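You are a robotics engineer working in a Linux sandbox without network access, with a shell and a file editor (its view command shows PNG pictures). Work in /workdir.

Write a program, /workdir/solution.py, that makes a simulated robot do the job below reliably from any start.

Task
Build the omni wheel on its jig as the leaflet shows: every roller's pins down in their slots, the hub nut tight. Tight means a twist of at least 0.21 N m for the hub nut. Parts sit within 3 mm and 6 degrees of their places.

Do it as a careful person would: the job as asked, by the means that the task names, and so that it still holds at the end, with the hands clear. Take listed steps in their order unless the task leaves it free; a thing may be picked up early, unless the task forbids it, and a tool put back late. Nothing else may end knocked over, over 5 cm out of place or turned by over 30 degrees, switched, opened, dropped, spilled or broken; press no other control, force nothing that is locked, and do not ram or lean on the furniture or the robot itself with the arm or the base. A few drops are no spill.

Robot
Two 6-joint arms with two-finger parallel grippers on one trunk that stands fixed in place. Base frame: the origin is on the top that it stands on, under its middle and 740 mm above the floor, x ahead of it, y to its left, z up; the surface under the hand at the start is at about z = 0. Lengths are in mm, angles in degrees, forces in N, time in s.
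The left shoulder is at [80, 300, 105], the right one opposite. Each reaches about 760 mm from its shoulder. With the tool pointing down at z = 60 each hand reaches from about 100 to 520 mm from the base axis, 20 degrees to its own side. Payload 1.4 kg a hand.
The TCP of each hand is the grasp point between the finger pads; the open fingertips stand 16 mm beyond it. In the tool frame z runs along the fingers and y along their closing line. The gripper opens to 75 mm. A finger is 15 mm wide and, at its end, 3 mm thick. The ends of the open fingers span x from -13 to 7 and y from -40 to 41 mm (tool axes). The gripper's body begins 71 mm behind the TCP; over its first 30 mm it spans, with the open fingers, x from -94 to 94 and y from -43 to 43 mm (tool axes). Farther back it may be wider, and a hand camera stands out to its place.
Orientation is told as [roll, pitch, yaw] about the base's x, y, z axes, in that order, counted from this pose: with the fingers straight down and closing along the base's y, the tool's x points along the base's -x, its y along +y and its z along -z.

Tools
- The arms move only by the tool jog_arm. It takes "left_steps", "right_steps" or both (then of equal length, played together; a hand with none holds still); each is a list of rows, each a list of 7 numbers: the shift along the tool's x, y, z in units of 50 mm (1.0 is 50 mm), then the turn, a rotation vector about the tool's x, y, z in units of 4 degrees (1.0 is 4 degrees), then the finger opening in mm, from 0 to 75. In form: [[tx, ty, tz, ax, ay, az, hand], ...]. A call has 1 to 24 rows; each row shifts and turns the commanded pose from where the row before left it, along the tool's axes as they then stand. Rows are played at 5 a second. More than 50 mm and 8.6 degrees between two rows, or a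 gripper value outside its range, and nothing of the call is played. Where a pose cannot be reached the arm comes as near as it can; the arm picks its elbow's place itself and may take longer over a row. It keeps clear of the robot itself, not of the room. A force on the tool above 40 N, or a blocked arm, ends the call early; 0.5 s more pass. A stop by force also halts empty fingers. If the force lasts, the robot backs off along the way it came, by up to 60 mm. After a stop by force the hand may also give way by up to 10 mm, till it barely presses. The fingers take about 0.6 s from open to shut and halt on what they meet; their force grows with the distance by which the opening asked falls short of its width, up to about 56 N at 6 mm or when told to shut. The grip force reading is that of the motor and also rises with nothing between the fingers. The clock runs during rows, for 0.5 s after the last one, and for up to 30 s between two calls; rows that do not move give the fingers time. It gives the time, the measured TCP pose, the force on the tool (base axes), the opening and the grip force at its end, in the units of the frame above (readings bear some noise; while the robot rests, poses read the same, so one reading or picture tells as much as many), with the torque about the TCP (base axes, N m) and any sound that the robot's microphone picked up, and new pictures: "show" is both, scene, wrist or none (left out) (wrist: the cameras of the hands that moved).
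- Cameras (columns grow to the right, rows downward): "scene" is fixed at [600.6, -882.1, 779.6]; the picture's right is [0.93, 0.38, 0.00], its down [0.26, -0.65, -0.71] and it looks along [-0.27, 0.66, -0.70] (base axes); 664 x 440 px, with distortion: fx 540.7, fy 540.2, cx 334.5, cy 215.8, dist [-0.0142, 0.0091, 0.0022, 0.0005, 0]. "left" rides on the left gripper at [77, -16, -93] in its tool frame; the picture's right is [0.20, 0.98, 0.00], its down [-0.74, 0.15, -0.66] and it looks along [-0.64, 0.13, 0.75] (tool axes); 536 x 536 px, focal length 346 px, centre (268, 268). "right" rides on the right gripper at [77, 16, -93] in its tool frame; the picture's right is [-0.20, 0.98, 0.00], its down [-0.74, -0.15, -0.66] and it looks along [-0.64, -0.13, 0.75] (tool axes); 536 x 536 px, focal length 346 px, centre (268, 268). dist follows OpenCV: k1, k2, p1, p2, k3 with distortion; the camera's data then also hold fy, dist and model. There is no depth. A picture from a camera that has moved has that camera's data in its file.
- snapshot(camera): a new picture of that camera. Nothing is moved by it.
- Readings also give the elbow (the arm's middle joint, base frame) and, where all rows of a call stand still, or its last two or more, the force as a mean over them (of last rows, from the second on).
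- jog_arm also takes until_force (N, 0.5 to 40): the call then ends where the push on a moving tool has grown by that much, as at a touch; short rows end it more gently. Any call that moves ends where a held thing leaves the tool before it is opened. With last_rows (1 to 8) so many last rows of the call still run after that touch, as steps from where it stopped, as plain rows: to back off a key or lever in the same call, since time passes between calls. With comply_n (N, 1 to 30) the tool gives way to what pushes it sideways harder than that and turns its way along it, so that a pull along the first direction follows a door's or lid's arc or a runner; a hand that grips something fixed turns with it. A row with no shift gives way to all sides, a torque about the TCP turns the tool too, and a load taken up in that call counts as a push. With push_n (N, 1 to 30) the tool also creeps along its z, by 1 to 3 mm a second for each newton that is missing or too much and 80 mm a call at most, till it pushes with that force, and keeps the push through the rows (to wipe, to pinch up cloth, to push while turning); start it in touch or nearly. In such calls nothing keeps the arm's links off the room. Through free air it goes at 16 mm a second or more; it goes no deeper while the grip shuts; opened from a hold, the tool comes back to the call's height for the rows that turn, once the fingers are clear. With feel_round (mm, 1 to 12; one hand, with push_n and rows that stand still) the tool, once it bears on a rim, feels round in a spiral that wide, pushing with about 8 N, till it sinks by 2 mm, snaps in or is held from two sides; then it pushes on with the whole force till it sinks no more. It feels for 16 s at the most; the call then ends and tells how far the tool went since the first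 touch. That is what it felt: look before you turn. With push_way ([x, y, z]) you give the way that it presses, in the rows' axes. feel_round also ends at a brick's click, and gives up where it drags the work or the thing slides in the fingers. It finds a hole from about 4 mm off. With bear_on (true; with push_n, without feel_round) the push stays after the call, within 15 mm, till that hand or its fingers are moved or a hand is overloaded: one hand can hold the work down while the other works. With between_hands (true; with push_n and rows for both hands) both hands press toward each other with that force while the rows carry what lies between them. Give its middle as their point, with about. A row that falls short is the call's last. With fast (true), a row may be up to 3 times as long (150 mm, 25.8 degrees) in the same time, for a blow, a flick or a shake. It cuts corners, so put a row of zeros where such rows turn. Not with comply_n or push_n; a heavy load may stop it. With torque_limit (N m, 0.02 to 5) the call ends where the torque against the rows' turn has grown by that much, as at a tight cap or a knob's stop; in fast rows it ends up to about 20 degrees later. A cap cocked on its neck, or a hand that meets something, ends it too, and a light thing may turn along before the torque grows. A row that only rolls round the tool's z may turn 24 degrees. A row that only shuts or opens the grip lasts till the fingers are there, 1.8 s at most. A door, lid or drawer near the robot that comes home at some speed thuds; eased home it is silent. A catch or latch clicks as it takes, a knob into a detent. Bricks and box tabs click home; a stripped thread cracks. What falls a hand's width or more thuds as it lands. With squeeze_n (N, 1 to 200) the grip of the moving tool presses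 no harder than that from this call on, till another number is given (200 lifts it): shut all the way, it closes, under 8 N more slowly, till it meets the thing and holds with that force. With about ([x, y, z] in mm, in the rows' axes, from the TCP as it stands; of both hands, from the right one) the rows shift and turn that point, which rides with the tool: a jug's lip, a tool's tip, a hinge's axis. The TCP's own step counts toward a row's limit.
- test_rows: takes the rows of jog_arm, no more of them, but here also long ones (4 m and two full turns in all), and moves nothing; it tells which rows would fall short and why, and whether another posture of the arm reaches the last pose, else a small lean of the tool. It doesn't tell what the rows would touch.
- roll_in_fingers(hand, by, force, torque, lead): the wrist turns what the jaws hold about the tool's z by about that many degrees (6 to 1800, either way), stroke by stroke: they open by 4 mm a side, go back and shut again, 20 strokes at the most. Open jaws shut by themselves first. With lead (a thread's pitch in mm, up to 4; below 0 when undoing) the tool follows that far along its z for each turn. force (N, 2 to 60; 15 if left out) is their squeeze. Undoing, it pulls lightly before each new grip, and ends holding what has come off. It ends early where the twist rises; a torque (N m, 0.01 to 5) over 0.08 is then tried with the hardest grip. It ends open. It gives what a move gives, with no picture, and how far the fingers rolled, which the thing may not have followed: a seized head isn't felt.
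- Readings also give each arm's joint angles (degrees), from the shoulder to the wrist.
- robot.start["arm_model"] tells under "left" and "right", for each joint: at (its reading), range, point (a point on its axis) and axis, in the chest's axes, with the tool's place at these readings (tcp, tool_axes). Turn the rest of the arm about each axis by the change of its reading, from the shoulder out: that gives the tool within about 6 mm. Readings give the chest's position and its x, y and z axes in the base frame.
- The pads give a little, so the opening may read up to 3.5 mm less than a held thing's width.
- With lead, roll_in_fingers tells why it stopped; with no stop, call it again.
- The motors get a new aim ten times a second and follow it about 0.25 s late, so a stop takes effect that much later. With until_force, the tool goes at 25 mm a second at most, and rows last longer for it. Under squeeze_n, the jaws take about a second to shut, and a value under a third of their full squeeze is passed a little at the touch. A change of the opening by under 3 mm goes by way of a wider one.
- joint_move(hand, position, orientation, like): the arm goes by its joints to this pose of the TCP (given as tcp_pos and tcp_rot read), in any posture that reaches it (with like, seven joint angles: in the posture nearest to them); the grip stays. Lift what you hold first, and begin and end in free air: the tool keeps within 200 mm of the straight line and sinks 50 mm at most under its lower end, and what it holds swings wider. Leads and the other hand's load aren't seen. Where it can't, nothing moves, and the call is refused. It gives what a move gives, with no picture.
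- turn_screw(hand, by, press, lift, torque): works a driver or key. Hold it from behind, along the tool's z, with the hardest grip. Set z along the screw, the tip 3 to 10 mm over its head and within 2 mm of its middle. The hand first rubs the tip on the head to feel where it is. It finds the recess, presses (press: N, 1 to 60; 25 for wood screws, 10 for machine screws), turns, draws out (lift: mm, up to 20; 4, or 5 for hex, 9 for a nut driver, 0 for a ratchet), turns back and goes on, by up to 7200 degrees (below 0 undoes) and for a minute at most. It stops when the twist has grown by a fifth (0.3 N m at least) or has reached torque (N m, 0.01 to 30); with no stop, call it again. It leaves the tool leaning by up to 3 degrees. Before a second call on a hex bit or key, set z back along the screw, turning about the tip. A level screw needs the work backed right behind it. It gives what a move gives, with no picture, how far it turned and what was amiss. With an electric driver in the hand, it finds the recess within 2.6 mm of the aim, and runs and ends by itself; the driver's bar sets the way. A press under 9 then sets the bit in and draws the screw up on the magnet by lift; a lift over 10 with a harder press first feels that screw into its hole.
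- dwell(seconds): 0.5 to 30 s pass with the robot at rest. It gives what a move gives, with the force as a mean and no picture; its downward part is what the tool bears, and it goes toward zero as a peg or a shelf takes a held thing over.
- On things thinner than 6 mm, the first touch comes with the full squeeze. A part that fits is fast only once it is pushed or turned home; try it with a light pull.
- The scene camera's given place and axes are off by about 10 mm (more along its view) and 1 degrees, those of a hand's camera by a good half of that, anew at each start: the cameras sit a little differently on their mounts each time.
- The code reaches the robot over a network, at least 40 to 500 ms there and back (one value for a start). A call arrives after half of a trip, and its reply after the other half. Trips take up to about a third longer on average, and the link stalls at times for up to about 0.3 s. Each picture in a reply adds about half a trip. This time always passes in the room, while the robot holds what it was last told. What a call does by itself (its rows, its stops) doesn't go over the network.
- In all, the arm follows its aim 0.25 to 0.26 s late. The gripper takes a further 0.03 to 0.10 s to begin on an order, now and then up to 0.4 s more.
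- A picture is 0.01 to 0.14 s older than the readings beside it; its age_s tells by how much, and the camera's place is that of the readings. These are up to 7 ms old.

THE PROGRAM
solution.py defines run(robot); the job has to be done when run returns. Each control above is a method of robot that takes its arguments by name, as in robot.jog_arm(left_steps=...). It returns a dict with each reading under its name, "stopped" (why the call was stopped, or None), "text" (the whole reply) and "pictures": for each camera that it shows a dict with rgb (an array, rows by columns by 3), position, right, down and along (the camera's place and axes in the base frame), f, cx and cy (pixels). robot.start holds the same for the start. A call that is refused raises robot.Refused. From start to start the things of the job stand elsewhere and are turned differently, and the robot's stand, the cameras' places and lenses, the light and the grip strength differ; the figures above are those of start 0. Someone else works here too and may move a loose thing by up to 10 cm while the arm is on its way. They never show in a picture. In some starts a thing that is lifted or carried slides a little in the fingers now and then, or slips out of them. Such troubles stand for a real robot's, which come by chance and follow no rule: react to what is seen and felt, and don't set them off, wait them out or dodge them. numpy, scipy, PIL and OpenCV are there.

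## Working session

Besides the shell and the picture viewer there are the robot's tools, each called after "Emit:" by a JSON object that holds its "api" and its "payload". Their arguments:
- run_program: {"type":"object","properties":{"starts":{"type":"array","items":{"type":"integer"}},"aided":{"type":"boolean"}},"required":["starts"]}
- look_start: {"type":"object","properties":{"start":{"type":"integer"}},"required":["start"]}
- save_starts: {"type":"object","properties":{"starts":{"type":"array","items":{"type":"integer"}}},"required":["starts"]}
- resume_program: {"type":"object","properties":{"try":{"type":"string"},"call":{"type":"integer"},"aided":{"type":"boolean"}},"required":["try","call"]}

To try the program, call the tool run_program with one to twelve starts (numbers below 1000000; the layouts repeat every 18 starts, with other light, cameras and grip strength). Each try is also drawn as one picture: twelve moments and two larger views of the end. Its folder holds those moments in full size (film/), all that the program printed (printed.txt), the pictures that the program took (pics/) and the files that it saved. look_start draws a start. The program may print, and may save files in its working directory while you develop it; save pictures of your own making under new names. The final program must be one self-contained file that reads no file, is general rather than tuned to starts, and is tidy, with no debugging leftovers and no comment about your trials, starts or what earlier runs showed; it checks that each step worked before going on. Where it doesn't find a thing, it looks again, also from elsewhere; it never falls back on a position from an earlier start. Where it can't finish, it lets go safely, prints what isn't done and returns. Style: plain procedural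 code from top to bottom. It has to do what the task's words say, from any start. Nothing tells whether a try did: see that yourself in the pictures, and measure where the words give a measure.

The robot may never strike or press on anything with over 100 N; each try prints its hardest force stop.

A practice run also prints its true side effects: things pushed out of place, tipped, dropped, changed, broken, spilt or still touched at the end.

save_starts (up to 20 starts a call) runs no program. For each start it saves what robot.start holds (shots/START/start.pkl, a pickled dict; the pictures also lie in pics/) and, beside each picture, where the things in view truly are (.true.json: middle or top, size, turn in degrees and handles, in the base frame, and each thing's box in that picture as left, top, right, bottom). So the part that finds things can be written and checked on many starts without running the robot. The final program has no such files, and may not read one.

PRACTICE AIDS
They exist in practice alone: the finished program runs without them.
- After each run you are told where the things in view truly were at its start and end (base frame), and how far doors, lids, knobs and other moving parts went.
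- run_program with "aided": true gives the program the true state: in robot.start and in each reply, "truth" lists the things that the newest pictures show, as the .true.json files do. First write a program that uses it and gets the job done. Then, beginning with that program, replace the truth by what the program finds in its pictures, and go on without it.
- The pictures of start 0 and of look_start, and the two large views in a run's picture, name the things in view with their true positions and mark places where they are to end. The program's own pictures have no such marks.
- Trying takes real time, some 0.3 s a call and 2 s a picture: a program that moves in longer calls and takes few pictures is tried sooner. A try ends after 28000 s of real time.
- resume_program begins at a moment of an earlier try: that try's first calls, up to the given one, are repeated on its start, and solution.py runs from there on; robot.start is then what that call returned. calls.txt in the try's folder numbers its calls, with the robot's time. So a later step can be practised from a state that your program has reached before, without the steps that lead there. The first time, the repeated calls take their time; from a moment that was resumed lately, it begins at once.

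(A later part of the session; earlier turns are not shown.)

```bash
cd /workdir; cat src/f_plan.py; cat src/d_move.py
```

```text
# ---------------------------------------------------------------- choosing grips

WIDTH = {'roller': 2 * BARREL, 'middle': 26.0, 'cover': 34.8, 'nut': 2 * NUT_RADIUS}
SQUEEZE = {'roller': 30, 'middle': 35, 'cover': 30, 'nut': 25}
STROKE_OPENING = 42
RIGHTING = {15: 0, 45: 6, 97: 25, 180: 60}     # tilts at which a toppled nut may be set down, and a cost for each
AWKWARD = 14              # a cost above which a thing had better be set down on the way and taken anew


def toppled(thing):
    return thing['kind'] == 'nut' and lean(thing['pose']) > 45


def holds(thing):
    """Ways to hold a thing: its poses in the tool's frame, and a cost for each."""
    kind = thing['kind']
    if toppled(thing):      # across its rim from any side, or else by its two faces
        slant, height = grid(np.arange(-180, 180, 5), (NUT_MIDDLE, 4.5))
        across = shift(1, 0, 10.5) @ DOWN @ turn(1, slant) @ shift(0, 0, -height)
        by_faces = shift(1, 0, 10.5) @ turn(0, [90, -90]) @ shift(0, 0, -NUT_HEIGHT / 2)
        return np.vstack([across, by_faces]), np.r_[NUT_MIDDLE - height, 6, 6]
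    if kind == 'roller':
        slant, shallow = grid(np.arange(-10, 46, 5), (0, 1))
        return shift(-1, 0, 10 + 3 * shallow) @ DOWN @ turn(1, slant), np.abs(slant) / 5 + 8 * shallow
    slant, spin = grid(np.arange(0, 56, 5), np.arange(0, 72, 12) if kind != 'nut' else [0])
    floor = {'middle': MIDDLE_FACE + 1, 'cover': 10.3, 'nut': 3.5}[kind]
    x = 1 + slant / 15
    height = floor + (7 - x) * np.sin(np.radians(slant)) + 5 * np.cos(np.radians(slant))
    return shift(x, 0, 11) @ DOWN @ turn(1, slant) @ shift(0, 0, -height) @ turn(2, spin), slant / 5


def spins(kind):
    """The turns that leave a thing as it is, and a cost for each."""
    if kind == 'roller':
        yaw, roll = grid((0, 180), np.arange(-36, 37, 4))
        return turn(2, yaw) @ turn(0, roll), np.abs(roll) / 6
    yaw = np.arange(0, 360, 12.0 if kind == 'nut' else 72.0)
    return turn(2, yaw), np.zeros(len(yaw))


def shun(hand, tool):
    """Notes a pose of the tool at which something went wrong."""
    ARM[hand]['shunned'].append(posture_for(hand, tool))
    log('SHUN', hand, ARM[hand]['shunned'][-1])  #DBG


def shunned(hand, postures):
    """A cost for being near such poses."""
    return sum(np.maximum(24 - 1.5 * effort(postures - posture), 0) for posture in ARM[hand]['shunned'])


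def grip_costs(hand, kind, place, held, rise, opening, but=None, spare=6):
    """For each hold and each turn of a thing at a place: the tool's pose and how awkward it is.

    The hand has to get there, to rise from there and to draw back along its fingers, best with so many degrees to spare.
    """
    turns, turn_cost = spins(kind)
    tools = place @ turns[None] @ inverse(held)[:, None]
    askew = np.abs(tools[..., 2, 1]) * (kind == 'nut')
    ok = (tools[..., 2, 2] < 0) & (askew < 0.3)
    stations = posture_for(hand, np.array([tools[ok], shift(0, 0, rise) @ tools[ok], tools[ok] @ shift(0, 0, -28)]))
    room = slack(hand, stations).min(0)
    ok[ok], postures, room = room > 1, stations[0][room > 1], room[room > 1]
    cost = np.full(ok.shape, np.inf)
    if ok.any():
        body, fingers = (gap.min(1) for gap in gaps(hand, postures, opening, standing_solids(but)))
        cost[ok] = (2.5 * np.maximum(4 - fingers, 0) ** 2 + 0.1 * np.maximum(16 - body, 0) ** 2 + 0.8 * np.maximum(spare - room, 0) ** 2
                    + np.abs(postures[:, 4]) / 15 + shunned(hand, postures) + np.where((fingers < 0.3) | (body < 3), np.inf, 0))
    return tools, cost + turn_cost + 30 * askew


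def take_costs(hand, thing, but=None):
    kind = thing['kind']
    held, hold_cost = holds(thing)
    tools, cost = grip_costs(hand, kind, resting(thing), held, put_rise(kind, thing['pose']), WIDTH[kind] + 8, but or thing)
    return tools, cost + hold_cost[:, None]


def in_holder(pose):
    return any(apart(cradle, pose) < 10 for cradle in WORLD['cradles'])


def lies_flat(thing):
    return lean(thing['pose']) < (18 if thing['kind'] == 'nut' and not on_wheel(thing['pose']) else 7)


def grounded(pose):
    """A nut's pose, raised or lowered till it touches the bench."""
    return shift(0, 0, -carry(pose, NUT_RIMS)[:, 2].min()) @ pose


def resting(thing):
    """A loose thing's pose with the errors of tilt and height taken out, if it lies flat."""
    pose = thing['pose']
    if toppled(thing):
        return grounded(pose) if abs((pose - grounded(pose))[2, 3]) < 12 else pose
    if thing['kind'] != 'roller':
        return level(pose, 0) if lies_flat(thing) and abs(pose[2, 3]) < 12 else shift(0, 0, max(-pose[2, 3], 0)) @ pose
    if lies_flat(thing) and not on_wheel(pose):
        return level(pose, IN_HOLDER if in_holder(pose) else BARREL)
    return shift(0, 0, max(BARREL + 3 - pose[2, 3], 0)) @ upright(pose, np.array([0, 0, 1.0]))


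def upright(pose, up):
    """A roller's pose turned about its axis so that its z is as near this direction as can be."""
    out = pose.copy()
    out[:3, 1] = unit(np.cross(up, pose[:3, 0]))
    out[:3, 2] = np.cross(pose[:3, 0], out[:3, 1])
    return out


def put_rise(kind, place):
    """How far straight above a place a thing is free to be carried."""
    return SHAFT_TOP + 6 - place[2, 3] if kind != 'roller' and on_wheel(place) else 22


def put_costs(hand, kind, place, held, but=None):
    """As grip_costs, for laying a thing down.

    A plate or the nut may come to sit a little tilted in the fingers. A plate held at a slant would hide the wheel from the camera.
    """
    tools, cost = grip_costs(hand, kind, place, held, put_rise(kind, place), WIDTH[kind] + 6, but, 6 if kind == 'roller' else 7.5)
    blind = kind in ('middle', 'cover') and on_wheel(place)
    return tools, cost + blind * np.clip(2.5 * (167 - lean(held)), 0, 35)[:, None]


def transfer_costs(things, places, but=None):
    """How awkward it is to bring each thing to each place, with each hand and hold."""
    kind = things[0]['kind']
    held = holds(things[0])[0]
    costs = np.full((len(things), len(places), len(HANDS), len(held)), np.inf)
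    for side, hand in enumerate(HANDS):
        takes = np.array([take_costs(hand, thing, but)[1].min(1) + 8 * thing['failed'] for thing in things])
        if np.isfinite(takes).any():
            puts = np.array([put_costs(hand, kind, place, held, but)[1].min(1) for place in places])
            costs[:, :, side] = takes[:, None] + puts + 2 * ARM[hand]['parked']
    return costs


def bare_spots(kind):
    """Places where the fixed camera shows bare bench, with room to set down a thing of this kind."""
    view, radius = WORLD['scene'], RIM if kind in ('middle', 'cover') else 25
    points = at_height(np.stack(grid(np.arange(40, 561, 36), np.arange(-640, 641, 36)), 1), 0)
    reach = np.min([np.linalg.norm(points[:, :2] - BASE[hand], axis=1) for hand in HANDS], 0)
    room = distances(points[:, None] + [0, 0, 10], np.array([radius]), standing_solids())[:, 1:].min(1)
    spots = []
    for point in points[(reach > 170) & (reach < 470) & (room > 22)]:
        patch = at_height(np.vstack([ring(radius + 25, 16), ring(radius / 2, 6)]) + point[:2], 0)
        if (in_sight(view, patch) * sample(view['bench'], project(view, patch))[0]).min() > 0.4:
            spots.append(shift(*point))
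    spots = sorted(spots, key=lambda spot: apart(spot, WORLD['wheel']))[:48]
    if kind == 'roller':
        return [spot @ shift(0, 0, BARREL) @ turn(2, yaw) for spot in spots[::2] for yaw in (0, 60, 120)]
    return spots


def hooks(hand, thing):
    """Poses of the tool with its shut fingertips behind a thing, their headings, and a cost for each.

    In a plate they go between the spokes, behind the inner corner of a head.
    """
    kind, pose, rolls, slants = thing['kind'], resting(thing), (-85, -65, 65, 85), np.arange(33, 64, 3)
    if kind in ('middle', 'cover'):
        gap, side, skew, roll, slant, beyond = grid(np.arange(0, 360, 72), (-1, 1), (55, 65, 75, 85), rolls, slants, (14, 18))
        start = pose @ turn(2, gap) @ shift(41, 17.3 * side, 8.5 * (kind == 'middle')) @ turn(2, 180 + side * skew)
        cost = np.abs(skew - 68) / 3 + 18 - beyond
    else:
        yaw, roll, slant, beyond = grid(np.arange(-50, 51, 10), rolls, slants, np.arange(20, 33, 4))
        start = shift(*pose[:2, 3], 0) @ turn(2, azimuth(hand, pose[:3, 3]) + yaw)
        cost = np.abs(yaw) / 5 + 2 * (32 - beyond)
    tools = start @ shift(beyond, 0, 8) @ turn(1, -slant) @ DOWN @ turn(2, roll) @ shift(4, 0, -FINGERTIP)
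    return tools, np.degrees(np.arctan2(start[:, 1, 0], start[:, 0, 0])), cost + slant + (85 - np.abs(roll)) / 2


def plan_pull(thing, short):
    """The hand, the tool's pose and the shift that draw a far thing nearer, or None. The arm may fall so far short."""
    solids, plans, radius = standing_solids(thing), [], RIM + 10 if thing['kind'] in ('middle', 'cover') else 22
    for hand in HANDS:
        tools, headings, costs = hooks(hand, thing)
        reached = shift(*-short * turn(2, headings)[:, :3, 0].T) @ tools
        for aside, length in zip(*grid((0, -12, 12), (140, 100, 70, 40))):
            pulls = shift(*-length * turn(2, headings + aside)[:, :3, 0].T)
            stations = posture_for(hand, np.array([reached, pulls @ tools, shift(0, 0, 14) @ reached]))
            ok = np.flatnonzero(slack(hand, stations).min(0) > 3)
            if len(ok):
                body, fingers = (gap.reshape(2, len(ok), -1).min(0) for gap in gaps(hand, stations[:2, ok].reshape(-1, 6), 0, solids))
                tracks = [*thing['pose'][:2, 3], 8] + pulls[ok, None, :3, 3] * [[0.5], [1]]
                room = np.c_[body, fingers[:, 1:], distances(tracks, np.full(2, radius), solids)[:, 1:]].min(1)
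                cost = costs[ok] + abs(aside) / 3 + (140 - length) / 8 + 0.1 * np.maximum(18 - room, 0) ** 2 + shunned(hand, stations[0, ok])
                for k in np.argsort(np.where(room > 0, cost, np.inf))[:min(4, np.sum(room > 0))]:
                    afterwards = take_costs(hand, dict(thing, pose=pulls[ok[k]] @ thing['pose']), thing)[1].min()
                    plans.append((cost[k] + min(afterwards, 40), hand, tools[ok[k]], pulls[ok[k]]))
    log('pulls', len(plans), min([p[0] for p in plans] + [999]))  #DBG
    return min(plans, key=lambda plan: plan[0])[1:] if plans else None


def plan_strokes(nut):
    """The hand and the hold that turn the nut best, the yaw at which a stroke begins and how far it goes."""
    held, hold_cost = holds(nut)
    plans = []
    for hand in HANDS:
        costs = grip_costs(hand, 'nut', WORLD['wheel'] @ PLACES['nut'], held, THREAD_START + 4, STROKE_OPENING, nut)[1]
        for hold, extra, cost in zip(held, hold_cost, costs):
            easy, step = np.tile(cost[::-1] < 12, 2), 360 / len(cost)
            runs = [np.argmin(np.r_[easy[k:k + len(cost)], False]) for k in range(len(cost))]
            span = min(step * (max(runs) - 1), 192)
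            first = 360 - step * (np.argmax(runs) + 1 + (max(runs) - 1 - span / step) // 2)
            plans.append((span - 8 * extra + 30 * (hand == WORLD['seen by']), hand, hold, first, span))
    return max(plans, key=lambda plan: plan[0])[1:]
# ---------------------------------------------------------------- moving

FRICTION = np.array([0.3, 0.75, 0.55, 0.35, 0.3, 0.3])    # how far each joint trails its aim
SHAKE = (1, -0.85, 0.7, -0.55, 0.4, -0.25, 0.1, 0)
TREMOR = np.array([0, 0, 0, 0.7, 0.7, 0.8])               # a shake of the wrist that frees it from its friction
WRIST, SHOULDER_AND_WRIST = [3, 4, 5], [1, 3, 4, 5]


def read_pose(reply, hand):
    pose = shift(*reply[hand + '_tcp_pos'])
    pose[:3, :3] = Rotation.from_euler('xyz', reply[hand + '_tcp_rot'], degrees=True).as_matrix()
    return pose @ DOWN


def note(reply):
    """Takes over the readings of a reply."""
    for hand in HANDS:
        angles = np.delete(reply[hand + '_joint angles'], 2) - [0, 0, 0, 0, 90, 0]
        angles *= [-1, 1, 1, 1, -1, -1] if hand == 'left' else 1
        ARM[hand]['motors'] = angles + 0.3 * np.clip(posture_for(hand, read_pose(reply, hand)) - angles, -0.2, 0.2)
        ARM[hand]['opening'] = reply[hand + '_opening']
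        ARM[hand]['force'], ARM[hand]['torque'] = np.array(reply[hand + '_wrist_force']), np.array(reply[hand + '_torque'])
    WORLD['time'] = reply['time']  #DBG
    for k in reply:  #DBG
        if any(w in k for w in ('sound', 'heard', 'micro')): log('SOUND', k, reply[k])  #DBG
        if 'hardest' in k and _ST.get(k) != str(reply[k]): _ST[k] = str(reply[k]); log('PRESS', k, reply[k])  #DBG


def take_aim(reply, hand):
    """After a stop the robot's aim is the pose that it measured."""
    ARM[hand]['aim'] = posture_for(hand, read_pose(reply, hand))


def free_joints(robot, hand, reply):
    """Brings back a joint that was pushed past its end, from where no row would move the arm."""
    inside = np.clip(ARM[hand]['aim'], LIMITS[hand][0] + 3, LIMITS[hand][1] - 3)
    if np.abs(inside - ARM[hand]['aim']).max() > 3.2:
        pose = tool_at(hand, inside) @ DOWN
        angles = Rotation.from_matrix(pose[:3, :3]).as_euler('xyz', degrees=True)
        log('FREE JOINTS', ARM[hand]['aim'])  #DBG
        note(robot.joint_move(hand=hand, position=pose[:3, 3].tolist(), orientation=angles.tolist(), like=list(reply[hand + '_joint angles'])))
        ARM[hand]['aim'] = inside


def play(robot, hand, aims, opening=None, **options):
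    """Plays motor aims, each in one row or as many as it needs. Tells whether all were played."""
    arm = ARM[hand]
    if opening is not None:
        arm['grip'] = float(opening)
    path = [arm['aim']]
    for aim in np.clip(aims, LIMITS[hand][0] + 0.3, LIMITS[hand][1] - 0.3):
        probe = tool_at(hand, np.linspace(path[-1], aim, 7))
        steps = 6 * np.array([to_step(inverse(a) @ b) for a, b in zip(probe, probe[1:])])
        count = max(np.linalg.norm(steps[:, :3], axis=1).max() / 44, np.linalg.norm(steps[:, 3:], axis=1).max() / 7.8,
                    np.abs(aim - path[-1]).max() / 9)
        path += list(np.linspace(path[-1], aim, int(count) + 2)[1:])
    poses = tool_at(hand, np.array(path))
    rows = [(to_step(inverse(a) @ b) / [50, 50, 50, 4, 4, 4]).tolist() + [arm['grip']] for a, b in zip(poses, poses[1:])]
    for first in range(0, len(rows), 24):
        reply = robot.jog_arm(**{hand + '_steps': rows[first:first + 24]}, **options)
        note(reply)
        if reply['stopped'] or any('out of reach' in key for key in reply):
            log('STOP', reply['stopped'], [k for k in reply if 'reach' in k], ARM[hand]['opening'], ARM[hand]['force'])  #DBG
            take_aim(reply, hand)
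            free_joints(robot, hand, reply)
            return False
    arm['aim'] = path[-1]
    return True


def glide(robot, hand, corners, opening=None, shake=None, touch=False, **options):
    """Goes through these postures, each joint aimed as far ahead as its friction holds it back.

    Unless the move may end in touch, what it is off by corrects the aim, which wanders over many calls.
    """
    arm = ARM[hand]
    here, aims = arm['motors'], []
    if not corners:
        return False
    for goal in motors_for(hand, np.array(corners)):
        lead = FRICTION * np.clip((goal - here) / 0.06, -1, 1)
        aims += [here + 0.8 * lead] * (not aims) + [goal + lead]
        here = goal
    if shake is None:
        aims += [aims[-1], aims[-1], here]
    else:
        aims += [np.where(shake > 0, here + shake * k, aims[-1] if i < 2 else here) for i, k in enumerate(SHAKE)]
    before = arm['motors']  #DBG
    done = play(robot, hand, aims, opening, **options)
    if done and not touch:
        arm['aim'] = arm['aim'] + 0.2 * np.clip(arm['motors'] - here, -0.8, 0.8)
    MOVES.append((hand, before, motors_for(hand, corners[-2]) if len(corners) > 1 else before, here, arm['motors'], shake, touch))  #DBG
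    return done or (not touch and effort(arm['motors'] - here) < 2.5)


def along(hand, poses):
    """Postures for these poses of the tool, as far as the arm gets."""
    postures = posture_for(hand, poses)
    return list(postures[np.logical_and.accumulate(slack(hand, postures) > 0.5)])


def straight(hand, goal, step=12):
    """Postures along the straight line from the tool's pose to the goal."""
    start = tool_now(hand)
    way = to_step(inverse(start) @ goal)
    count = int(max(np.linalg.norm(way[:3]), 3 * np.linalg.norm(way[3:])) / step) + 1
    return along(hand, np.array([start @ from_step(way * (k + 1) / count) for k in range(count)]))


def move(robot, hand, goal, opening=None, **options):
    """Goes straight to a pose. Tells whether it got there."""
    postures = straight(hand, goal)
    return glide(robot, hand, postures, opening, **options) and np.allclose(tool_at(hand, postures[-1]), goal, atol=0.1)


def solve(hand, target, point, joints, tilt_weight=0.05):
    """The posture, differing in these joints only, that brings a frame on the tool to the target."""
    posture, weights = posture_now(hand), np.array([1, 1, 1, tilt_weight, tilt_weight, 0.6])
    start = posture.copy()
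    for _ in range(3):
        trials = np.vstack([posture, posture + 0.05 * np.eye(6)[joints]])
        misses = np.array([to_step(pose) for pose in inverse(target) @ tool_at(hand, trials) @ point]) * weights
        if joints == WRIST:
            misses[:, 2] *= 0.05
        jacobian = (misses[1:] - misses[0]) / 0.05
        posture[joints] -= np.linalg.solve(jacobian @ jacobian.T + 0.01 * np.eye(len(joints)),
                                           jacobian @ misses[0] + 0.01 * (posture - start)[joints])
    return posture


def set_grip(robot, hand, opening, rows=2, **options):
    return play(robot, hand, [ARM[hand]['aim']] * rows, opening, **options)


def travel(robot, hand, goal, opening=None, onward=None):
    """Goes to a posture by a free path. Tells whether it got there.

    The other arm makes room for that, and for the pose to which the tool will go on.
    """
    other, width = OTHER[hand], max(opening or 0, ARM[hand]['opening'])
    stays = np.array([goal] if onward is None else [goal, posture_for(hand, onward)])
    room = min(gap[:, 1:].min() for gap in gaps(hand, stays, width, arm_solids(other, posture_now(other)), loaded=True))
    way = find_way(hand, goal, width) if room > 35 else None
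    for elsewhere in (False, True):
        if way is None:
            passed = [*np.linspace(posture_now(hand), goal, 4), *stays[1:]]
            park(robot, other, [part for posture in passed for part in arm_solids(hand, posture)], elsewhere)
            way = find_way(hand, goal, width)
    log('travel', hand, goal.round(), 'no way' if way is None else len(way))  #DBG
    ARM[hand]['parked'] = False
    return way is not None and glide(robot, hand, way, opening)


def park(robot, hand, clear_of=(), elsewhere=False):
    """Folds an arm away, clear of these solids, where it hides least of the work from the fixed camera."""
    arm = ARM[hand]
    if arm['parked'] and not clear_of and not elsewhere:
        return
    now, work = posture_now(hand), WORLD['leaflet'] @ shift(0, -200, 0)
    swing, roll, high = grid(np.arange(-70, 141, 10) * np.sign(BASE[hand][1]), (-80, 0, 80), (0, 1))
    postures = np.c_[swing, [-18, 110, 78, 0] + np.outer(high, [-10, -20, -10, 0]), roll]
    centres, radii = arm_spheres(hand, postures)
    spots = carry(work, at_height(np.stack(grid(np.arange(-400, 401, 80), np.arange(-240, 161, 80)), 1), 10))
    rays = unit(spots - WORLD['camera'])
    misses = np.linalg.norm(np.cross((centres - WORLD['camera'])[:, :, None], rays), axis=-1)
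    hides = (misses < radii[:, None] + 25).any(1).sum(1)
    room, planned = (np.hstack(gaps(hand, postures, 75, solids, loaded=True)).min(1) for solids in (obstacles(hand), clear_of))
    walled = np.hstack(gaps(hand, postures, 75, room_solids())).min(1) < 0
    passed = (swing - now[0]) * (swing[:, None] - swing) > 0
    crowding = np.maximum(420 - apart(tool_at(hand, postures), work), 0) / 12
    cost = hides + crowding + 3 * high + np.abs(postures - now).sum(1) / 60 + 2 * np.maximum(45 - np.minimum(room, planned), 0)
    cost += 2 * (passed & walled).sum(1) + 100 * elsewhere * (np.abs(swing - now[0]) < 35)
    for k in [k for k in np.argsort(cost) if room[k] > 12][:8]:
        way = find_way(hand, postures[k], arm['opening'])
        log('park', hand, postures[k], way is not None)  #DBG
        if way is not None and glide(robot, hand, way):
            break
    arm['parked'] = True
```

```bash
cd /workdir; cat src/g_job.py
```

```text
# ---------------------------------------------------------------- taking and putting

def see_loose(view, thing):
    """Measures a loose thing that the hand has come to. Tells whether it is about where it was."""
    before = thing['pose']
    if thing['kind'] == 'roller':
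        tilt = 6 if on_wheel(before) or not lies_flat(thing) else 0.3
        pose, share = or_propped(view, *fit_roller(view, before, [8, 8, 6, 0.1, tilt, 10], (20, 12, 8, 5, 3)))
        sketch(view, pose, roller_outline(view), f'r{share:.2f}')  #DBG
        pose = pose if share > 0.7 else None
    else:
        pose = fit_shape(view, thing['kind'], before)
    if pose is not None and thing['kind'] == 'nut':
        pose = either_way_up(view, pose)
    if pose is None:
        thing['sure'] = False
        scan(view, (thing['kind'],))
        return False
    if thing['kind'] == 'roller' and in_holder(before) and lean(pose) < 7:
        moved = shift(*(pose - before)[:2, 3], 0)
        WORLD['cradles'] = [moved @ cradle if in_row(before, cradle) else cradle for cradle in WORLD['cradles']]
        for other in WORLD['loose']:
            if other['kind'] == 'roller' and in_row(before, other['pose']):
                other['pose'] = moved @ other['pose']
    thing['pose'] = pose
    return apart(pose, before) < 16 and abs(heading(inverse(before) @ pose)) < 12 and lean(inverse(before) @ pose) < 15


def holding(hand):
    held = ARM[hand]['held']
    return held is not None and ARM[hand]['opening'] > (9 if held['kind'] == 'nut' else 15)


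def see_held(view, bare=True):
    """Measures how the hand holds its load. Tells whether it could."""
    held = ARM[view['hand']]['held']
    guess = view['tool'] @ held['pose']
    if held['kind'] == 'roller':
        pose, share = fit_roller(view, guess, [2, 1, 2, 0.1, 2, 2], (), bare)
        if share < 0.85:
            fits = [fit_roller(view, guess @ turn(1, pitch), [4, 1.5, 4, 0.1, 6, 2], (14, 9, 5, 3), bare) for pitch in (0, 15, -15)]
            pose, share = max([(pose, share + 0.05)] + fits, key=lambda f: f[1])
        sketch(view, pose, roller_outline(view, bare), f'held {share:.2f}')  #DBG
        pose = upright(pose, -view['tool'][:3, 2]) if share > 0.6 else None
    else:
        pose = fit_shape(view, held['kind'], guess)
    if pose is not None:
        held['pose'] = inverse(view['tool']) @ pose
    return pose is not None


def settle_on(robot, hand, target, point, tolerance, rounds=3):
    """Trims the posture, by the readings, until a frame on the tool is at the target."""
    for _ in range(rounds):
        miss = to_step(inverse(target) @ tool_now(hand) @ point)
        if np.hypot(*miss[:2]) < tolerance and abs(miss[2]) < 1.6 * tolerance and abs(miss[5]) < 2 * tolerance:
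            return
        glide(robot, hand, [solve(hand, target, point, SHOULDER_AND_WRIST if abs(miss[2]) > tolerance else WRIST)])


def let_go(robot, hand, loose=True):
    """Opens the fingers and draws back along them. What they held is then to be looked for there."""
    held = ARM[hand]['held']
    if loose:
        pose = level(tool_now(hand) @ held['pose'], BARREL * (held['kind'] == 'roller'))
        WORLD['loose'].append({'kind': held['kind'], 'pose': pose, 'sure': False, 'failed': 0})
    set_grip(robot, hand, max(WIDTH[held['kind']], ARM[hand]['opening']) + 7, 3)
    ARM[hand]['held'] = None
    move(robot, hand, tool_now(hand) @ shift(0, 0, -28))


def approach(robot, hand, thing, tool, opening, back, over):
    """Brings the tool near a pose at a thing: so far back along the fingers and so far over it.

    Gives that pose as the thing is seen from there, or None.
    """
    grip = inverse(resting(thing)) @ tool
    hovers = posture_for(hand, shift(0, 0, over) @ tool @ shift(0, 0, -np.arange(44 - over // 2, 20, -4)))
    thing['failed'] += 1
    if not travel(robot, hand, hovers[np.argmax(slack(hand, hovers) > 2)], opening, tool):
        return shun(hand, tool)
    for nearer in (True, False):
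        if not see_loose(look(robot, hand), thing):
            log('take: not where it was')  #DBG
            return None if thing['sure'] else shun(hand, tool)
        goal = (level(thing['pose'], thing['pose'][2, 3]) if lies_flat(thing) else thing['pose']) @ grip
        log('take', thing['kind'], to_step(inverse(goal) @ tool_now(hand)), 'at', thing['pose'][:3, 3], thing['pose'][2, :3])  #DBG
        if nearer:
            move(robot, hand, shift(0, 0, over) @ goal @ shift(0, 0, -back))
    return goal


def close_in(robot, hand, goal):
    """Brings the fingertips the last bit of the way. Tells whether they got there; if not, they draw back."""
    def distance():
        return np.linalg.norm((goal - tool_now(hand))[:3, 3])

    pinch = shift(*(goal @ [0, 0, 11, 1])[:3])
    if distance() > 12:
        move(robot, hand, goal)
    if distance() < 16:
        settle_on(robot, hand, pinch, inverse(goal) @ pinch, 0.9, 4)
    log('take settled', to_step(inverse(pinch) @ tool_now(hand) @ inverse(goal) @ pinch), posture_now(hand))  #DBG
    if distance() < 10:
        return True
    log('FELL SHORT')  #DBG
    shun(hand, goal)
    move(robot, hand, tool_now(hand) @ shift(0, 0, -28))
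    return False


def take(robot, hand, thing, hold):
    """Picks a thing up. Tells whether the hand now holds it."""
    kind, arm = thing['kind'], ARM[hand]
    held = holds(thing)[0][hold]
    tools, cost = (a[hold] for a in take_costs(hand, thing))
    if not np.isfinite(cost.min()):
        return False
    spare, back, over = (8, 20, 0) if kind == 'roller' else (16, 0, 8)
    goal = approach(robot, hand, thing, tools[cost.argmin()], WIDTH[kind] + spare, back, over)
    if goal is None or not close_in(robot, hand, goal):
        return False
    set_grip(robot, hand, 0, squeeze_n=SQUEEZE[kind])
    WORLD['loose'] = [t for t in WORLD['loose'] if t is not thing]
    arm['held'], goal = {'kind': kind, 'pose': held}, tool_now(hand)
    if holding(hand):
        move(robot, hand, shift(0, 0, put_rise(kind, thing['pose'])) @ goal)
    if holding(hand) and see_held(look(robot, hand)):
        log('held', arm['opening'], to_step(inverse(held) @ arm['held']['pose']))  #DBG
        arm['held']['from'] = goal @ arm['held']['pose']
        return True
    log('take: not held', arm['opening'])  #DBG
    shun(hand, goal)
    if holding(hand):
        move(robot, hand, goal, touch=True)
    let_go(robot, hand)
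    return False


def draw_nearer(robot, thing):
    """Slides a thing that is too far to take towards an arm. Seen from afar, it may seem farther than it is."""
    plan = plan_pull(thing, 0) or plan_pull(thing, 12) or plan_pull(thing, 24)
    if plan is None:
        return thing.update(sure=False, failed=0)
    hand, tool, pull = plan
    prepare(robot, hand)
    goal = approach(robot, hand, thing, tool, 1, 20, 14)
    if goal is None:
        return
    move(robot, hand, shift(0, 0, 14) @ goal)
    goal = shift(0, 0, -3) @ goal
    move(robot, hand, goal, touch=True)
    look(robot, hand); log('hooked', to_step(inverse(goal) @ tool_now(hand)), posture_now(hand), ARM[hand]['force'])  #DBG
    glide(robot, hand, along(hand, shift(*np.outer(pull[:3, 3], np.linspace(0.1, 1, 16))) @ goal), touch=True)
    look(robot, hand)  #DBG
    log('pulled', pull[:3, 3], to_step(inverse(pull @ goal) @ tool_now(hand)), ARM[hand]['opening'], ARM[hand]['force'])  #DBG
    move(robot, hand, shift(0, 0, 30) @ tool_now(hand))
    thing.update(pose=pull @ thing['pose'], sure=False, failed=0)


def carry_over(robot, hand, place):
    """Carries the load to above a place. Gives the turn with which it will go there, or None."""
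    held = ARM[hand]['held']
    tools, cost = (a[0] for a in put_costs(hand, held['kind'], place, held['pose'][None]))
    for k in np.argsort(cost)[:3]:
        above = shift(0, 0, put_rise(held['kind'], place)) @ tools[k]
        if np.isfinite(cost[k]) and holding(hand) and travel(robot, hand, posture_for(hand, above), onward=tools[k]) and holding(hand):
            return spins(held['kind'])[0][k]
        if holding(hand):
            shun(hand, tools[k] if np.isfinite(cost[k]) else held['from'] @ inverse(held['pose']))
    return None


def set_down(robot, hand, places):
    """Lays the load at the first of these places that the hand can bring it to, or else back where it was taken."""
    held = ARM[hand]['held']
    for place in places:
        spin = carry_over(robot, hand, place)
        if spin is not None:
            place = place @ spin
            break
    else:
        place = held['from']
        above = posture_for(hand, shift(0, 0, put_rise(held['kind'], place)) @ place @ inverse(held['pose']))
        if holding(hand) and not (slack(hand, above) > 0 and travel(robot, hand, above)) and holding(hand):
            raise RuntimeError(f"the {NAMES[held['kind']]} cannot be laid down")
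    if holding(hand):
        settle_on(robot, hand, shift(0, 0, put_rise(held['kind'], place)) @ place, held['pose'], 1)
        see_held(look(robot, hand))
        move(robot, hand, shift(0, 0, -2) @ place @ inverse(held['pose']), shake=TREMOR, touch=True)
        look(robot, hand)  #DBG
    let_go(robot, hand)
    look(robot, hand)  #DBG


def put_aside(robot, hand):
    """Lays a load that could not be mounted on the bench, or a roller back in its holder, to be taken anew."""
    held, places = ARM[hand]['held'], []
    log('PUT ASIDE', holding(hand))  #DBG
    if holding(hand):
        move(robot, hand, shift(0, 0, max(put_rise(held['kind'], tool_now(hand) @ held['pose']), 10)) @ tool_now(hand))
    if holding(hand) and not (held['kind'] == 'roller' and in_holder(held['from'])):
        places = sorted(bare_spots(held['kind']), key=lambda place: put_costs(hand, held['kind'], place, held['pose'][None])[1].min())
    set_down(robot, hand, places[:6])


def right_nut(robot, thing):
    """Takes a toppled nut and sets it down a stage nearer to upright.

    From its face it goes onto its rim, and from there to a tilt at which it falls onto its collar.
    Where neither can be done, it goes to a handier place as it lies.
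    """
    survey(robot, ())
    spots = sorted(bare_spots('nut'), key=lambda spot: apart(spot, thing['pose']) / 4 + min(
        abs(np.linalg.norm(spot[:2, 3] - BASE[hand]) - 330) for hand in HANDS))
    ways = [(tilt, spot @ turn(2, yaw) @ grounded(turn(1, tilt))) for spot in spots[:18:3] for yaw in range(0, 360, 30) for tilt in RIGHTING]
    if not ways:
        raise RuntimeError('there is no room to right the toppled nut')
    costs = transfer_costs([thing], [place for _, place in ways], thing)[0] + np.reshape([RIGHTING[tilt] for tilt, _ in ways], (-1, 1, 1))
    if not np.isfinite(costs).any():
        return thing.update(sure=False, failed=0)
    way, side, hold = np.unravel_index(costs.argmin(), costs.shape)
    log('RIGHTING', lean(thing['pose']), '->', ways[way][0], costs.min(), HANDS[side], hold, ways[way][1][:3, 3])  #DBG
    prepare(robot, HANDS[side])
    if take(robot, HANDS[side], thing, hold):
        set_down(robot, HANDS[side], [ways[k][1] for k in np.argsort(costs[:, side, hold])[:6]])


def fetch(robot, kind, slots, later=()):
    """Takes a thing that suits one of the slots, leaving those that the later slots need.

    Gives the hand and the slot's index, or None if it has to be tried again.
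    """
    things = find_loose(robot, kind)
    things = [thing for thing in things if on_wheel(thing['pose'])] or things
    costs = transfer_costs(things, [WORLD['wheel'] @ slot for slot in [*slots, *later]], things[0] if len(things) == 1 else None)
    best = costs.min((2, 3))
    due = np.arange(best.shape[1]) < len(slots)
    pairs = zip(*linear_sum_assignment(np.minimum(best, 200) * (1 + 0.1 * due) - 1000 * due))
    row, index = min((pair for pair in pairs if pair[1] < len(slots)), key=lambda pair: best[pair])
    thing, costs, spots = things[row], costs[row, index] - 8 * things[row]['failed'], None
    log('PLAN', kind, costs.min(), thing['pose'][:3, 3], index)  #DBG
    easiest = min(take_costs(hand, thing)[1].min() for hand in HANDS)
    far = min(np.linalg.norm(thing['pose'][:2, 3] - BASE[hand]) for hand in HANDS) > 580
    if far and easiest > 2 * AWKWARD and not in_holder(thing['pose']):
        return draw_nearer(robot, thing)
    if toppled(thing):
        return right_nut(robot, thing)
    if costs.min() > AWKWARD * (4 if kind == 'roller' else 1):     # on the bare bench a roller may roll away
        survey(robot, ())
        places = bare_spots(kind)
        if places:
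            first = transfer_costs([dict(thing, failed=0)], places, thing)[0]
            second = transfer_costs([dict(thing, pose=place, failed=0) for place in places], [WORLD['wheel'] @ slots[index]], thing)[:, 0]
            total = first.min((1, 2)) + second.min((1, 2))
            log('RELAY', total.min(), places[total.argmin()][:3, 3])  #DBG
            if total.min() < costs.min() - 4:
                costs, spots = first[total.argmin()], [places[k] for k in np.argsort(total)[:6]]
    if not np.isfinite(costs.min()):
        log('NOPLAN')  #DBG
        for other in WORLD['loose']:
            if apart(other['pose'], thing['pose']) < 110:
                other.update(sure=False, failed=0)
        WORLD['cradles'] = [cradle for cradle in WORLD['cradles'] if not 10 < apart(cradle, thing['pose']) < 110]
        return None
    side, hold = np.unravel_index(costs.argmin(), costs.shape)
    hand = HANDS[side]
    prepare(robot, hand)
    if not take(robot, hand, thing, hold):
        return None
    if spots is not None:
        return set_down(robot, hand, spots)
    return hand, index


# ---------------------------------------------------------------- mounting

LEAD = 1.0                # a held roller looks farther from the camera than it is: by about so much along its axis
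NUDGES = np.array([[0, 0], [0.7, 0], [-0.7, 0], [0, 0.7], [0, -0.7], [1.3, 0], [-1.3, 0]])


def measure(robot, hand, slot, bare=True):
    """Looks at the load and the wheel. Gives the load's target, its frame on the tool and how far it is off."""
    view, held = look(robot, hand), ARM[hand]['held']
    see_held(view, bare)
    load = view['tool'] @ held['pose'] @ held['unrolled']
    if held['kind'] in ('roller', 'nut') or load[2, 3] > SHAFT_STEP + 5:     # lower down a plate hides the wheel
        see_wheel(view, [(held['kind'], load)] * (held['kind'] != 'roller'))
    if held['kind'] in ('roller', 'nut') and WORLD['seen by'] != hand:
        follow_wheel(view)
    target = WORLD['last seen'] @ slot
    miss = to_step(inverse(target) @ load)
    log('   miss', miss, 'held', to_step(held['pose'])[:3], 'wheel', to_step(WORLD['last seen']), ARM[hand]['force'], ARM[hand]['opening'])  #DBG
    return target, inverse(view['tool']) @ load, miss


def line_up(robot, hand, slot, height, tolerance):
    """Brings the load to this height right above its slot. Gives the last measurement, or None."""
    for tries_left in range(6, -1, -1):
        if not holding(hand):
            return None
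        target, point, miss = measure(robot, hand, slot)
        goal = target @ shift(0, 0, height)
        if WORLD['seen by'] != hand and tries_left < 5:
            return None
        if not tries_left:
            break
        if WORLD['seen by'] != hand:
            move(robot, hand, shift(0, 0, 12) @ tool_now(hand))
        elif abs(miss[2] - height) > 5 or np.hypot(*miss[:2]) > 6 or np.hypot(*miss[3:5]) > 2.5:
            move(robot, hand, goal @ inverse(point))
        elif abs(miss[2] - height) > 2:
            glide(robot, hand, [solve(hand, goal, point, SHOULDER_AND_WRIST)], shake=TREMOR)
        elif np.hypot(*miss[:2]) > tolerance or abs(miss[5]) > min(2 * tolerance, 1.4):
            glide(robot, hand, [solve(hand, goal, point, WRIST)], shake=TREMOR)
        else:
            break
    return (target, point, miss) if np.hypot(*miss[:2]) < 3 else None


def sink(robot, hand, slot, sight, height, limit):
    """Lowers the load to this height. Gives the last measurement, or None if it stays above the limit."""
    for wiggle in (1, 1.5, 2)[:2 if height else 3]:
        target, point, miss = sight
        goal = target @ shift(0, 0, height - wiggle + (height > 0))
        way = straight(hand, goal @ inverse(point), 6) if miss[2] - height > 12 else [solve(hand, goal, point, SHOULDER_AND_WRIST)]
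        glide(robot, hand, way, shake=TREMOR * wiggle, touch=True)
        log('  sink', height, wiggle)  #DBG
        if not holding(hand):
            break
        sight = measure(robot, hand, slot, bare=False)
        if sight[2][2] < (limit if height or wiggle > 1 else 2.2):
            return sight
    return None


def descent(hand, kind, slot):
    """The stages of a load's way down: height and tolerance for lining up, the heights to sink to with their limits, the nudges."""
    if kind == 'roller':
        return [(15.5, 0.5, [(7, 10.5), (0, 4)], shift(ARM[hand]['lead'] + np.array([0, 0.7, -0.7, 1.4, -1.4, 0.35, -0.35]), 0, 0))]
    tip, step = SHAFT_TOP - slot[2, 3], SHAFT_STEP - slot[2, 3]
    if kind == 'nut':
        return [(tip + 4, 0.4, [(tip - 4.5, tip - 2), (THREAD_START, THREAD_START + 4)], shift(*0.7 * NUDGES.T, 0))]
    onto_shaft = [(tip - 10, tip - 5)] + [(step - 4, step - 1)] * (kind == 'middle')
    return [(tip + 4, 0.8, onto_shaft, shift(*NUDGES.T, 0)), (11, 1.3, [(0, 2.2)], turn(2, NUDGES[:, 0] + NUDGES[:, 1] / 2))]


def mount(robot, hand, slot):
    """Lowers the load onto its place on the wheel and lets go. What does not go down is laid aside."""
    kind = ARM[hand]['held']['kind']
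    spin = carry_over(robot, hand, WORLD['wheel'] @ slot)
    if spin is None:
        return put_aside(robot, hand)
    slot, WORLD['seen by'] = slot @ turn(2, heading(spin)), None
    ARM[hand]['held']['unrolled'] = inverse(spin) @ turn(2, heading(spin))
    for clear, tolerance, heights, nudges in descent(hand, kind, slot):
        for nudge in nudges:
            log(' line up', clear, to_step(nudge))  #DBG
            sight = line_up(robot, hand, slot @ nudge, clear, tolerance)
            for height, limit in heights:
                sight = sight and sink(robot, hand, slot @ nudge if height or kind == 'roller' else slot, sight, height, limit)
            if sight or not holding(hand) or WORLD['seen by'] is None:
                break
        if not sight:
            if holding(hand):
                shun(hand, WORLD['wheel'] @ slot @ inverse(ARM[hand]['held']['pose']))
            return put_aside(robot, hand)
    if kind == 'roller':
        ARM[hand]['lead'] = (ARM[hand]['lead'] + nudge[0, 3]) / 2
    let_go(robot, hand, loose=False)
    return True


def fill_layer(robot, layer):
    """Lays rollers into the five pairs of slots, until a look at the whole wheel shows all of them down."""
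    for _ in range(24):
        empty = [k for k in range(5) if (layer, k) not in WORLD['seated']]
        strays = [t for t in WORLD['loose'] if t['kind'] == 'roller' and t['sure'] and on_wheel(t['pose']) and t['pose'][2, 3] > JIG_TOP]
        if not empty and not strays:
            return
        checkpoint(robot, f'roller{layer}{5 - len(empty)}')  #DBG
        fetched = fetch(robot, 'roller', [seat(layer, k) for k in empty or [0]], [seat(1, k) for k in range(5 - 5 * layer)])
        if fetched and not empty:
            put_aside(robot, fetched[0])
        elif fetched:
            hand, k = fetched[0], empty[fetched[1]]
            view = mount(robot, hand, seat(layer, k)) and look(robot, hand)
            seated = view and see_wheel(view) is not None and roller_is_seated(view, seat(layer, k))
            if seated:
                WORLD['seated'].append((layer, k))
            if not seated or len(empty) == 1:
                check_rollers(robot)
    raise RuntimeError('a roller is out of reach or does not go down into its slots')


def add_part(robot, kind):
    """Sets a plate or the nut onto the shaft. Tells whether it is in its place."""
    for _ in range(8):
        checkpoint(robot, kind)  #DBG
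        fetched = fetch(robot, kind, [PLACES[kind]])
        if fetched:
            mount(robot, fetched[0], PLACES[kind])
            if check_part(robot, fetched[0], kind):
                WORLD['loose'] = [thing for thing in WORLD['loose'] if thing['kind'] != kind]
                return True
            if not any(thing['kind'] == kind and thing['sure'] for thing in WORLD['loose']):
                break
    return False


# ---------------------------------------------------------------- the nut

TWIST = 0.45              # N m to be read at rest: well over the 0.21 asked for, as the reading bears friction


def nut_height(robot, hand, guess):
    """How far above the cover the nut sits on the shaft, or None."""
    view = look(robot, hand)
    place = PLACES['nut'] @ shift(0, 0, guess)
    wheel = see_wheel(view, [('nut', WORLD['last seen'] @ place)])
    pose = None if wheel is None else fit_shape(view, 'nut', wheel @ place)
    log('nut', true('hub nut'), None if wheel is None else to_step(wheel))  #DBG
    return (inverse(wheel @ PLACES['nut']) @ pose)[2, 3] if is_in_place('nut', pose) else None


def twist(hand, nut):
    """The torque, in N m, with which the hand turns the nut clockwise."""
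    lever = (tool_now(hand) - nut)[:3, 3] / 1000
    return (ARM[hand]['torque'] + np.cross(lever, ARM[hand]['force']))[2]


def run_down(robot, hand, nut, poses, nearly_down):
    """Turns the gripped nut through these poses of the tool. Tells whether it resisted.

    Nearly down, the twist is read at rest every few degrees, lest the fingers slide off.
    """
    if nearly_down:
        pieces = [poses[k:k + 2] for k in range(0, len(poses), 2)]
        return any(not glide(robot, hand, along(hand, piece), touch=True) or twist(hand, nut) > 0.15 for piece in pieces)
    return not glide(robot, hand, along(hand, poses), touch=True, torque_limit=0.15) or twist(hand, nut) > 0.15


def pull_tight(robot, hand, nut, hold):
    """Turns the gripped nut on in small steps. Gives the greatest twist that was read."""
    most = 0
    for angle in range(4, 41, 4):
        if not glide(robot, hand, along(hand, nut @ shift(0, 0, -1.5) @ turn(2, [-angle]) @ inverse(hold)), touch=True):
            break
        most = max(most, twist(hand, nut))
        log('  twist', angle, twist(hand, nut), heading(inverse(nut) @ tool_now(hand) @ hold), ARM[hand]['opening'])  #DBG
        if most > TWIST or (angle >= 12 and most < 0.09):
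            break
    return most


def tighten_nut(robot):
    """Runs the nut down stroke by stroke and pulls it tight. Gives the twist that was read."""
    checkpoint(robot, 'tighten')  #DBG
    thing = {'kind': 'nut', 'pose': WORLD['wheel'] @ PLACES['nut'] @ shift(0, 0, THREAD_START), 'sure': True, 'failed': 0}
    WORLD['loose'].append(thing)
    hand, hold, first, span = plan_strokes(thing)
    log('strokes', hand, to_step(hold), first, span)  #DBG
    prepare(robot, hand)
    slot, angles = PLACES['nut'] @ turn(2, first), np.linspace(0, span, int(span / 7.5) + 2)
    strokes = along(hand, WORLD['wheel'] @ slot @ turn(2, -angles) @ inverse(hold))
    park(robot, OTHER[hand], sum((arm_solids(hand, posture) for posture in strokes[::4]), []))
    hover = WORLD['wheel'] @ slot @ shift(0, 0, THREAD_START) @ inverse(hold) @ shift(0, 0, -28)
    if span < 24 or not travel(robot, hand, posture_for(hand, hover), STROKE_OPENING):
        raise RuntimeError('there is no room to turn the nut')
    height, press, drift, snug, unseen = THREAD_START, 1.5, None, False, 0
    for _ in range(int(3600 / span) + 12):
        seen = nut_height(robot, hand, height)
        unseen = unseen + 1 if seen is None else 0
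        if unseen > 3:
            break
        if seen is not None:
            press, height = (min(press + 0.5, 4) if seen > height - 0.15 and seen > 2 else 1.5), seen
        wheel = WORLD['last seen']
        nut = level(wheel @ slot, (wheel @ slot)[2, 3] + height)
        if np.linalg.norm((tool_now(hand) @ hold - nut)[:3, 3]) > 6:
            move(robot, hand, nut @ inverse(hold))
        settle_on(robot, hand, nut, hold, 1.2, 2)
        set_grip(robot, hand, 0, squeeze_n=200 if snug else 35)
        log('regrip', to_step(inverse(nut) @ tool_now(hand) @ hold), ARM[hand]['opening'])  #DBG
        ARM[hand]['held'] = {'kind': 'nut', 'pose': hold}
        poses = shift(*np.outer(np.zeros(3) if drift is None else drift, angles / span)) @ nut @ turn(2, -angles) @ inverse(hold)
        gripped = 25 < ARM[hand]['opening'] < 32
        if gripped and snug:
            reached = pull_tight(robot, hand, nut, hold)
            if reached > TWIST and height < 1.5:
                let_go(robot, hand, loose=False)
                return reached
            if reached > TWIST:     # it binds before it is down: ease it back
                glide(robot, hand, along(hand, nut @ turn(2, [0, 6, 12]) @ inverse(hold)), touch=True)
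            snug = reached > 0.12
        elif gripped:
            snug = run_down(robot, hand, nut, shift(0, 0, -press) @ poses[1:], height < 1.7)
            log('turned', snug, twist(hand, nut), ARM[hand]['opening'], to_step(inverse(nut) @ tool_now(hand) @ hold))  #DBG
        set_grip(robot, hand, STROKE_OPENING, 3)
        ARM[hand]['held'] = None
        step = np.abs((poses - tool_now(hand))[:, :3, :3]).sum((1, 2)).argmin()
        if drift is None and step == len(poses) - 1 and nut_height(robot, hand, height) is not None:
            drift = ((WORLD['last seen'] - wheel) @ [0, 0, JIG_TOP, 1])[:3]
        glide(robot, hand, along(hand, poses[max(step - 1, 0)::-1]))
    move(robot, hand, tool_now(hand) @ shift(0, 0, -28))
    raise RuntimeError('the nut does not get tight')


# ---------------------------------------------------------------- the job

def set_up(robot):
    """Reads the start, finds each hand's camera on its mount and the leaflet, and lifts the hands."""
    start, scene = robot.start, robot.start['pictures']['scene']
    WORLD.update({'leaflet': None, 'wheel': None, 'seen by': None, 'stage': 'hub', 'seated': [], 'loose': [], 'cradles': [],
                  'edges': {}, 'gain': colour_gain(scene), 'scene_fix': np.eye(4), 'camera': np.array(scene['position'], float)})
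    for hand in HANDS:
        ARM[hand] = {'offset': np.zeros(6), 'shift': np.zeros(3), 'grip': 75.0, 'held': None, 'parked': False, 'shunned': [], 'lead': LEAD}
    note(start)
    for hand in HANDS:
        picture, arm = start['pictures'][hand], ARM[hand]
        arm['gain'] = colour_gain(picture)
        arm['eye'], _ = find_eye(make_view(picture, arm['gain'], camera_pose(picture)), read_pose(start, hand), arm['opening'])
        take_aim(start, hand)
    WORLD['leaflet'] = find_leaflet(scene_view(scene))
    for hand in HANDS:
        glide(robot, hand, [raised(hand, posture_now(hand), 175)])


def add_layer(robot, layer, plate):
    """Five rollers and the plate over them. If the plate does not go down, the rollers are checked again."""
    for _ in range(4):
        fill_layer(robot, layer)
        if add_part(robot, plate):
            WORLD['stage'] = plate
            return
        check_rollers(robot)
    raise RuntimeError(f'the {NAMES[plate]} is out of reach or does not go down')


def build(robot):
    set_up(robot)
    find_wheel(robot)
    add_layer(robot, 0, 'middle')
    add_layer(robot, 1, 'cover')
    if not any(add_part(robot, 'nut') for _ in range(4)):
        raise RuntimeError('the nut is out of reach or does not go onto the shaft')
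    return tighten_nut(robot)


def withdraw(robot, hand):
    """Lays down what the hand may still hold and folds the arm away."""
    held = ARM[hand]['held']
    try:
        if held is not None and 'from' in held:
            put_aside(robot, hand)
        elif held is not None:
            let_go(robot, hand)
        park(robot, hand)
    except (RuntimeError, robot.Refused) as trouble:
        print(f'The {hand} hand stays where it is: {trouble}.')


def run(robot):
    try:
        print(f'The wheel is built; the nut took a twist of {build(robot):.2f} N m.')
    except Exception as trouble:
        import traceback; log('TROUBLE', traceback.format_exc())  #DBG
        plates = {'hub': 'both plates', 'middle': 'the cover plate', 'cover': 'no plate'}[WORLD.get('stage', 'hub')]
        print(f"Not finished: {trouble}. Still to mount: {10 - len(WORLD.get('seated', []))} rollers and {plates}; the nut is not tight.")
    for hand in HANDS:
        withdraw(robot, hand)
```

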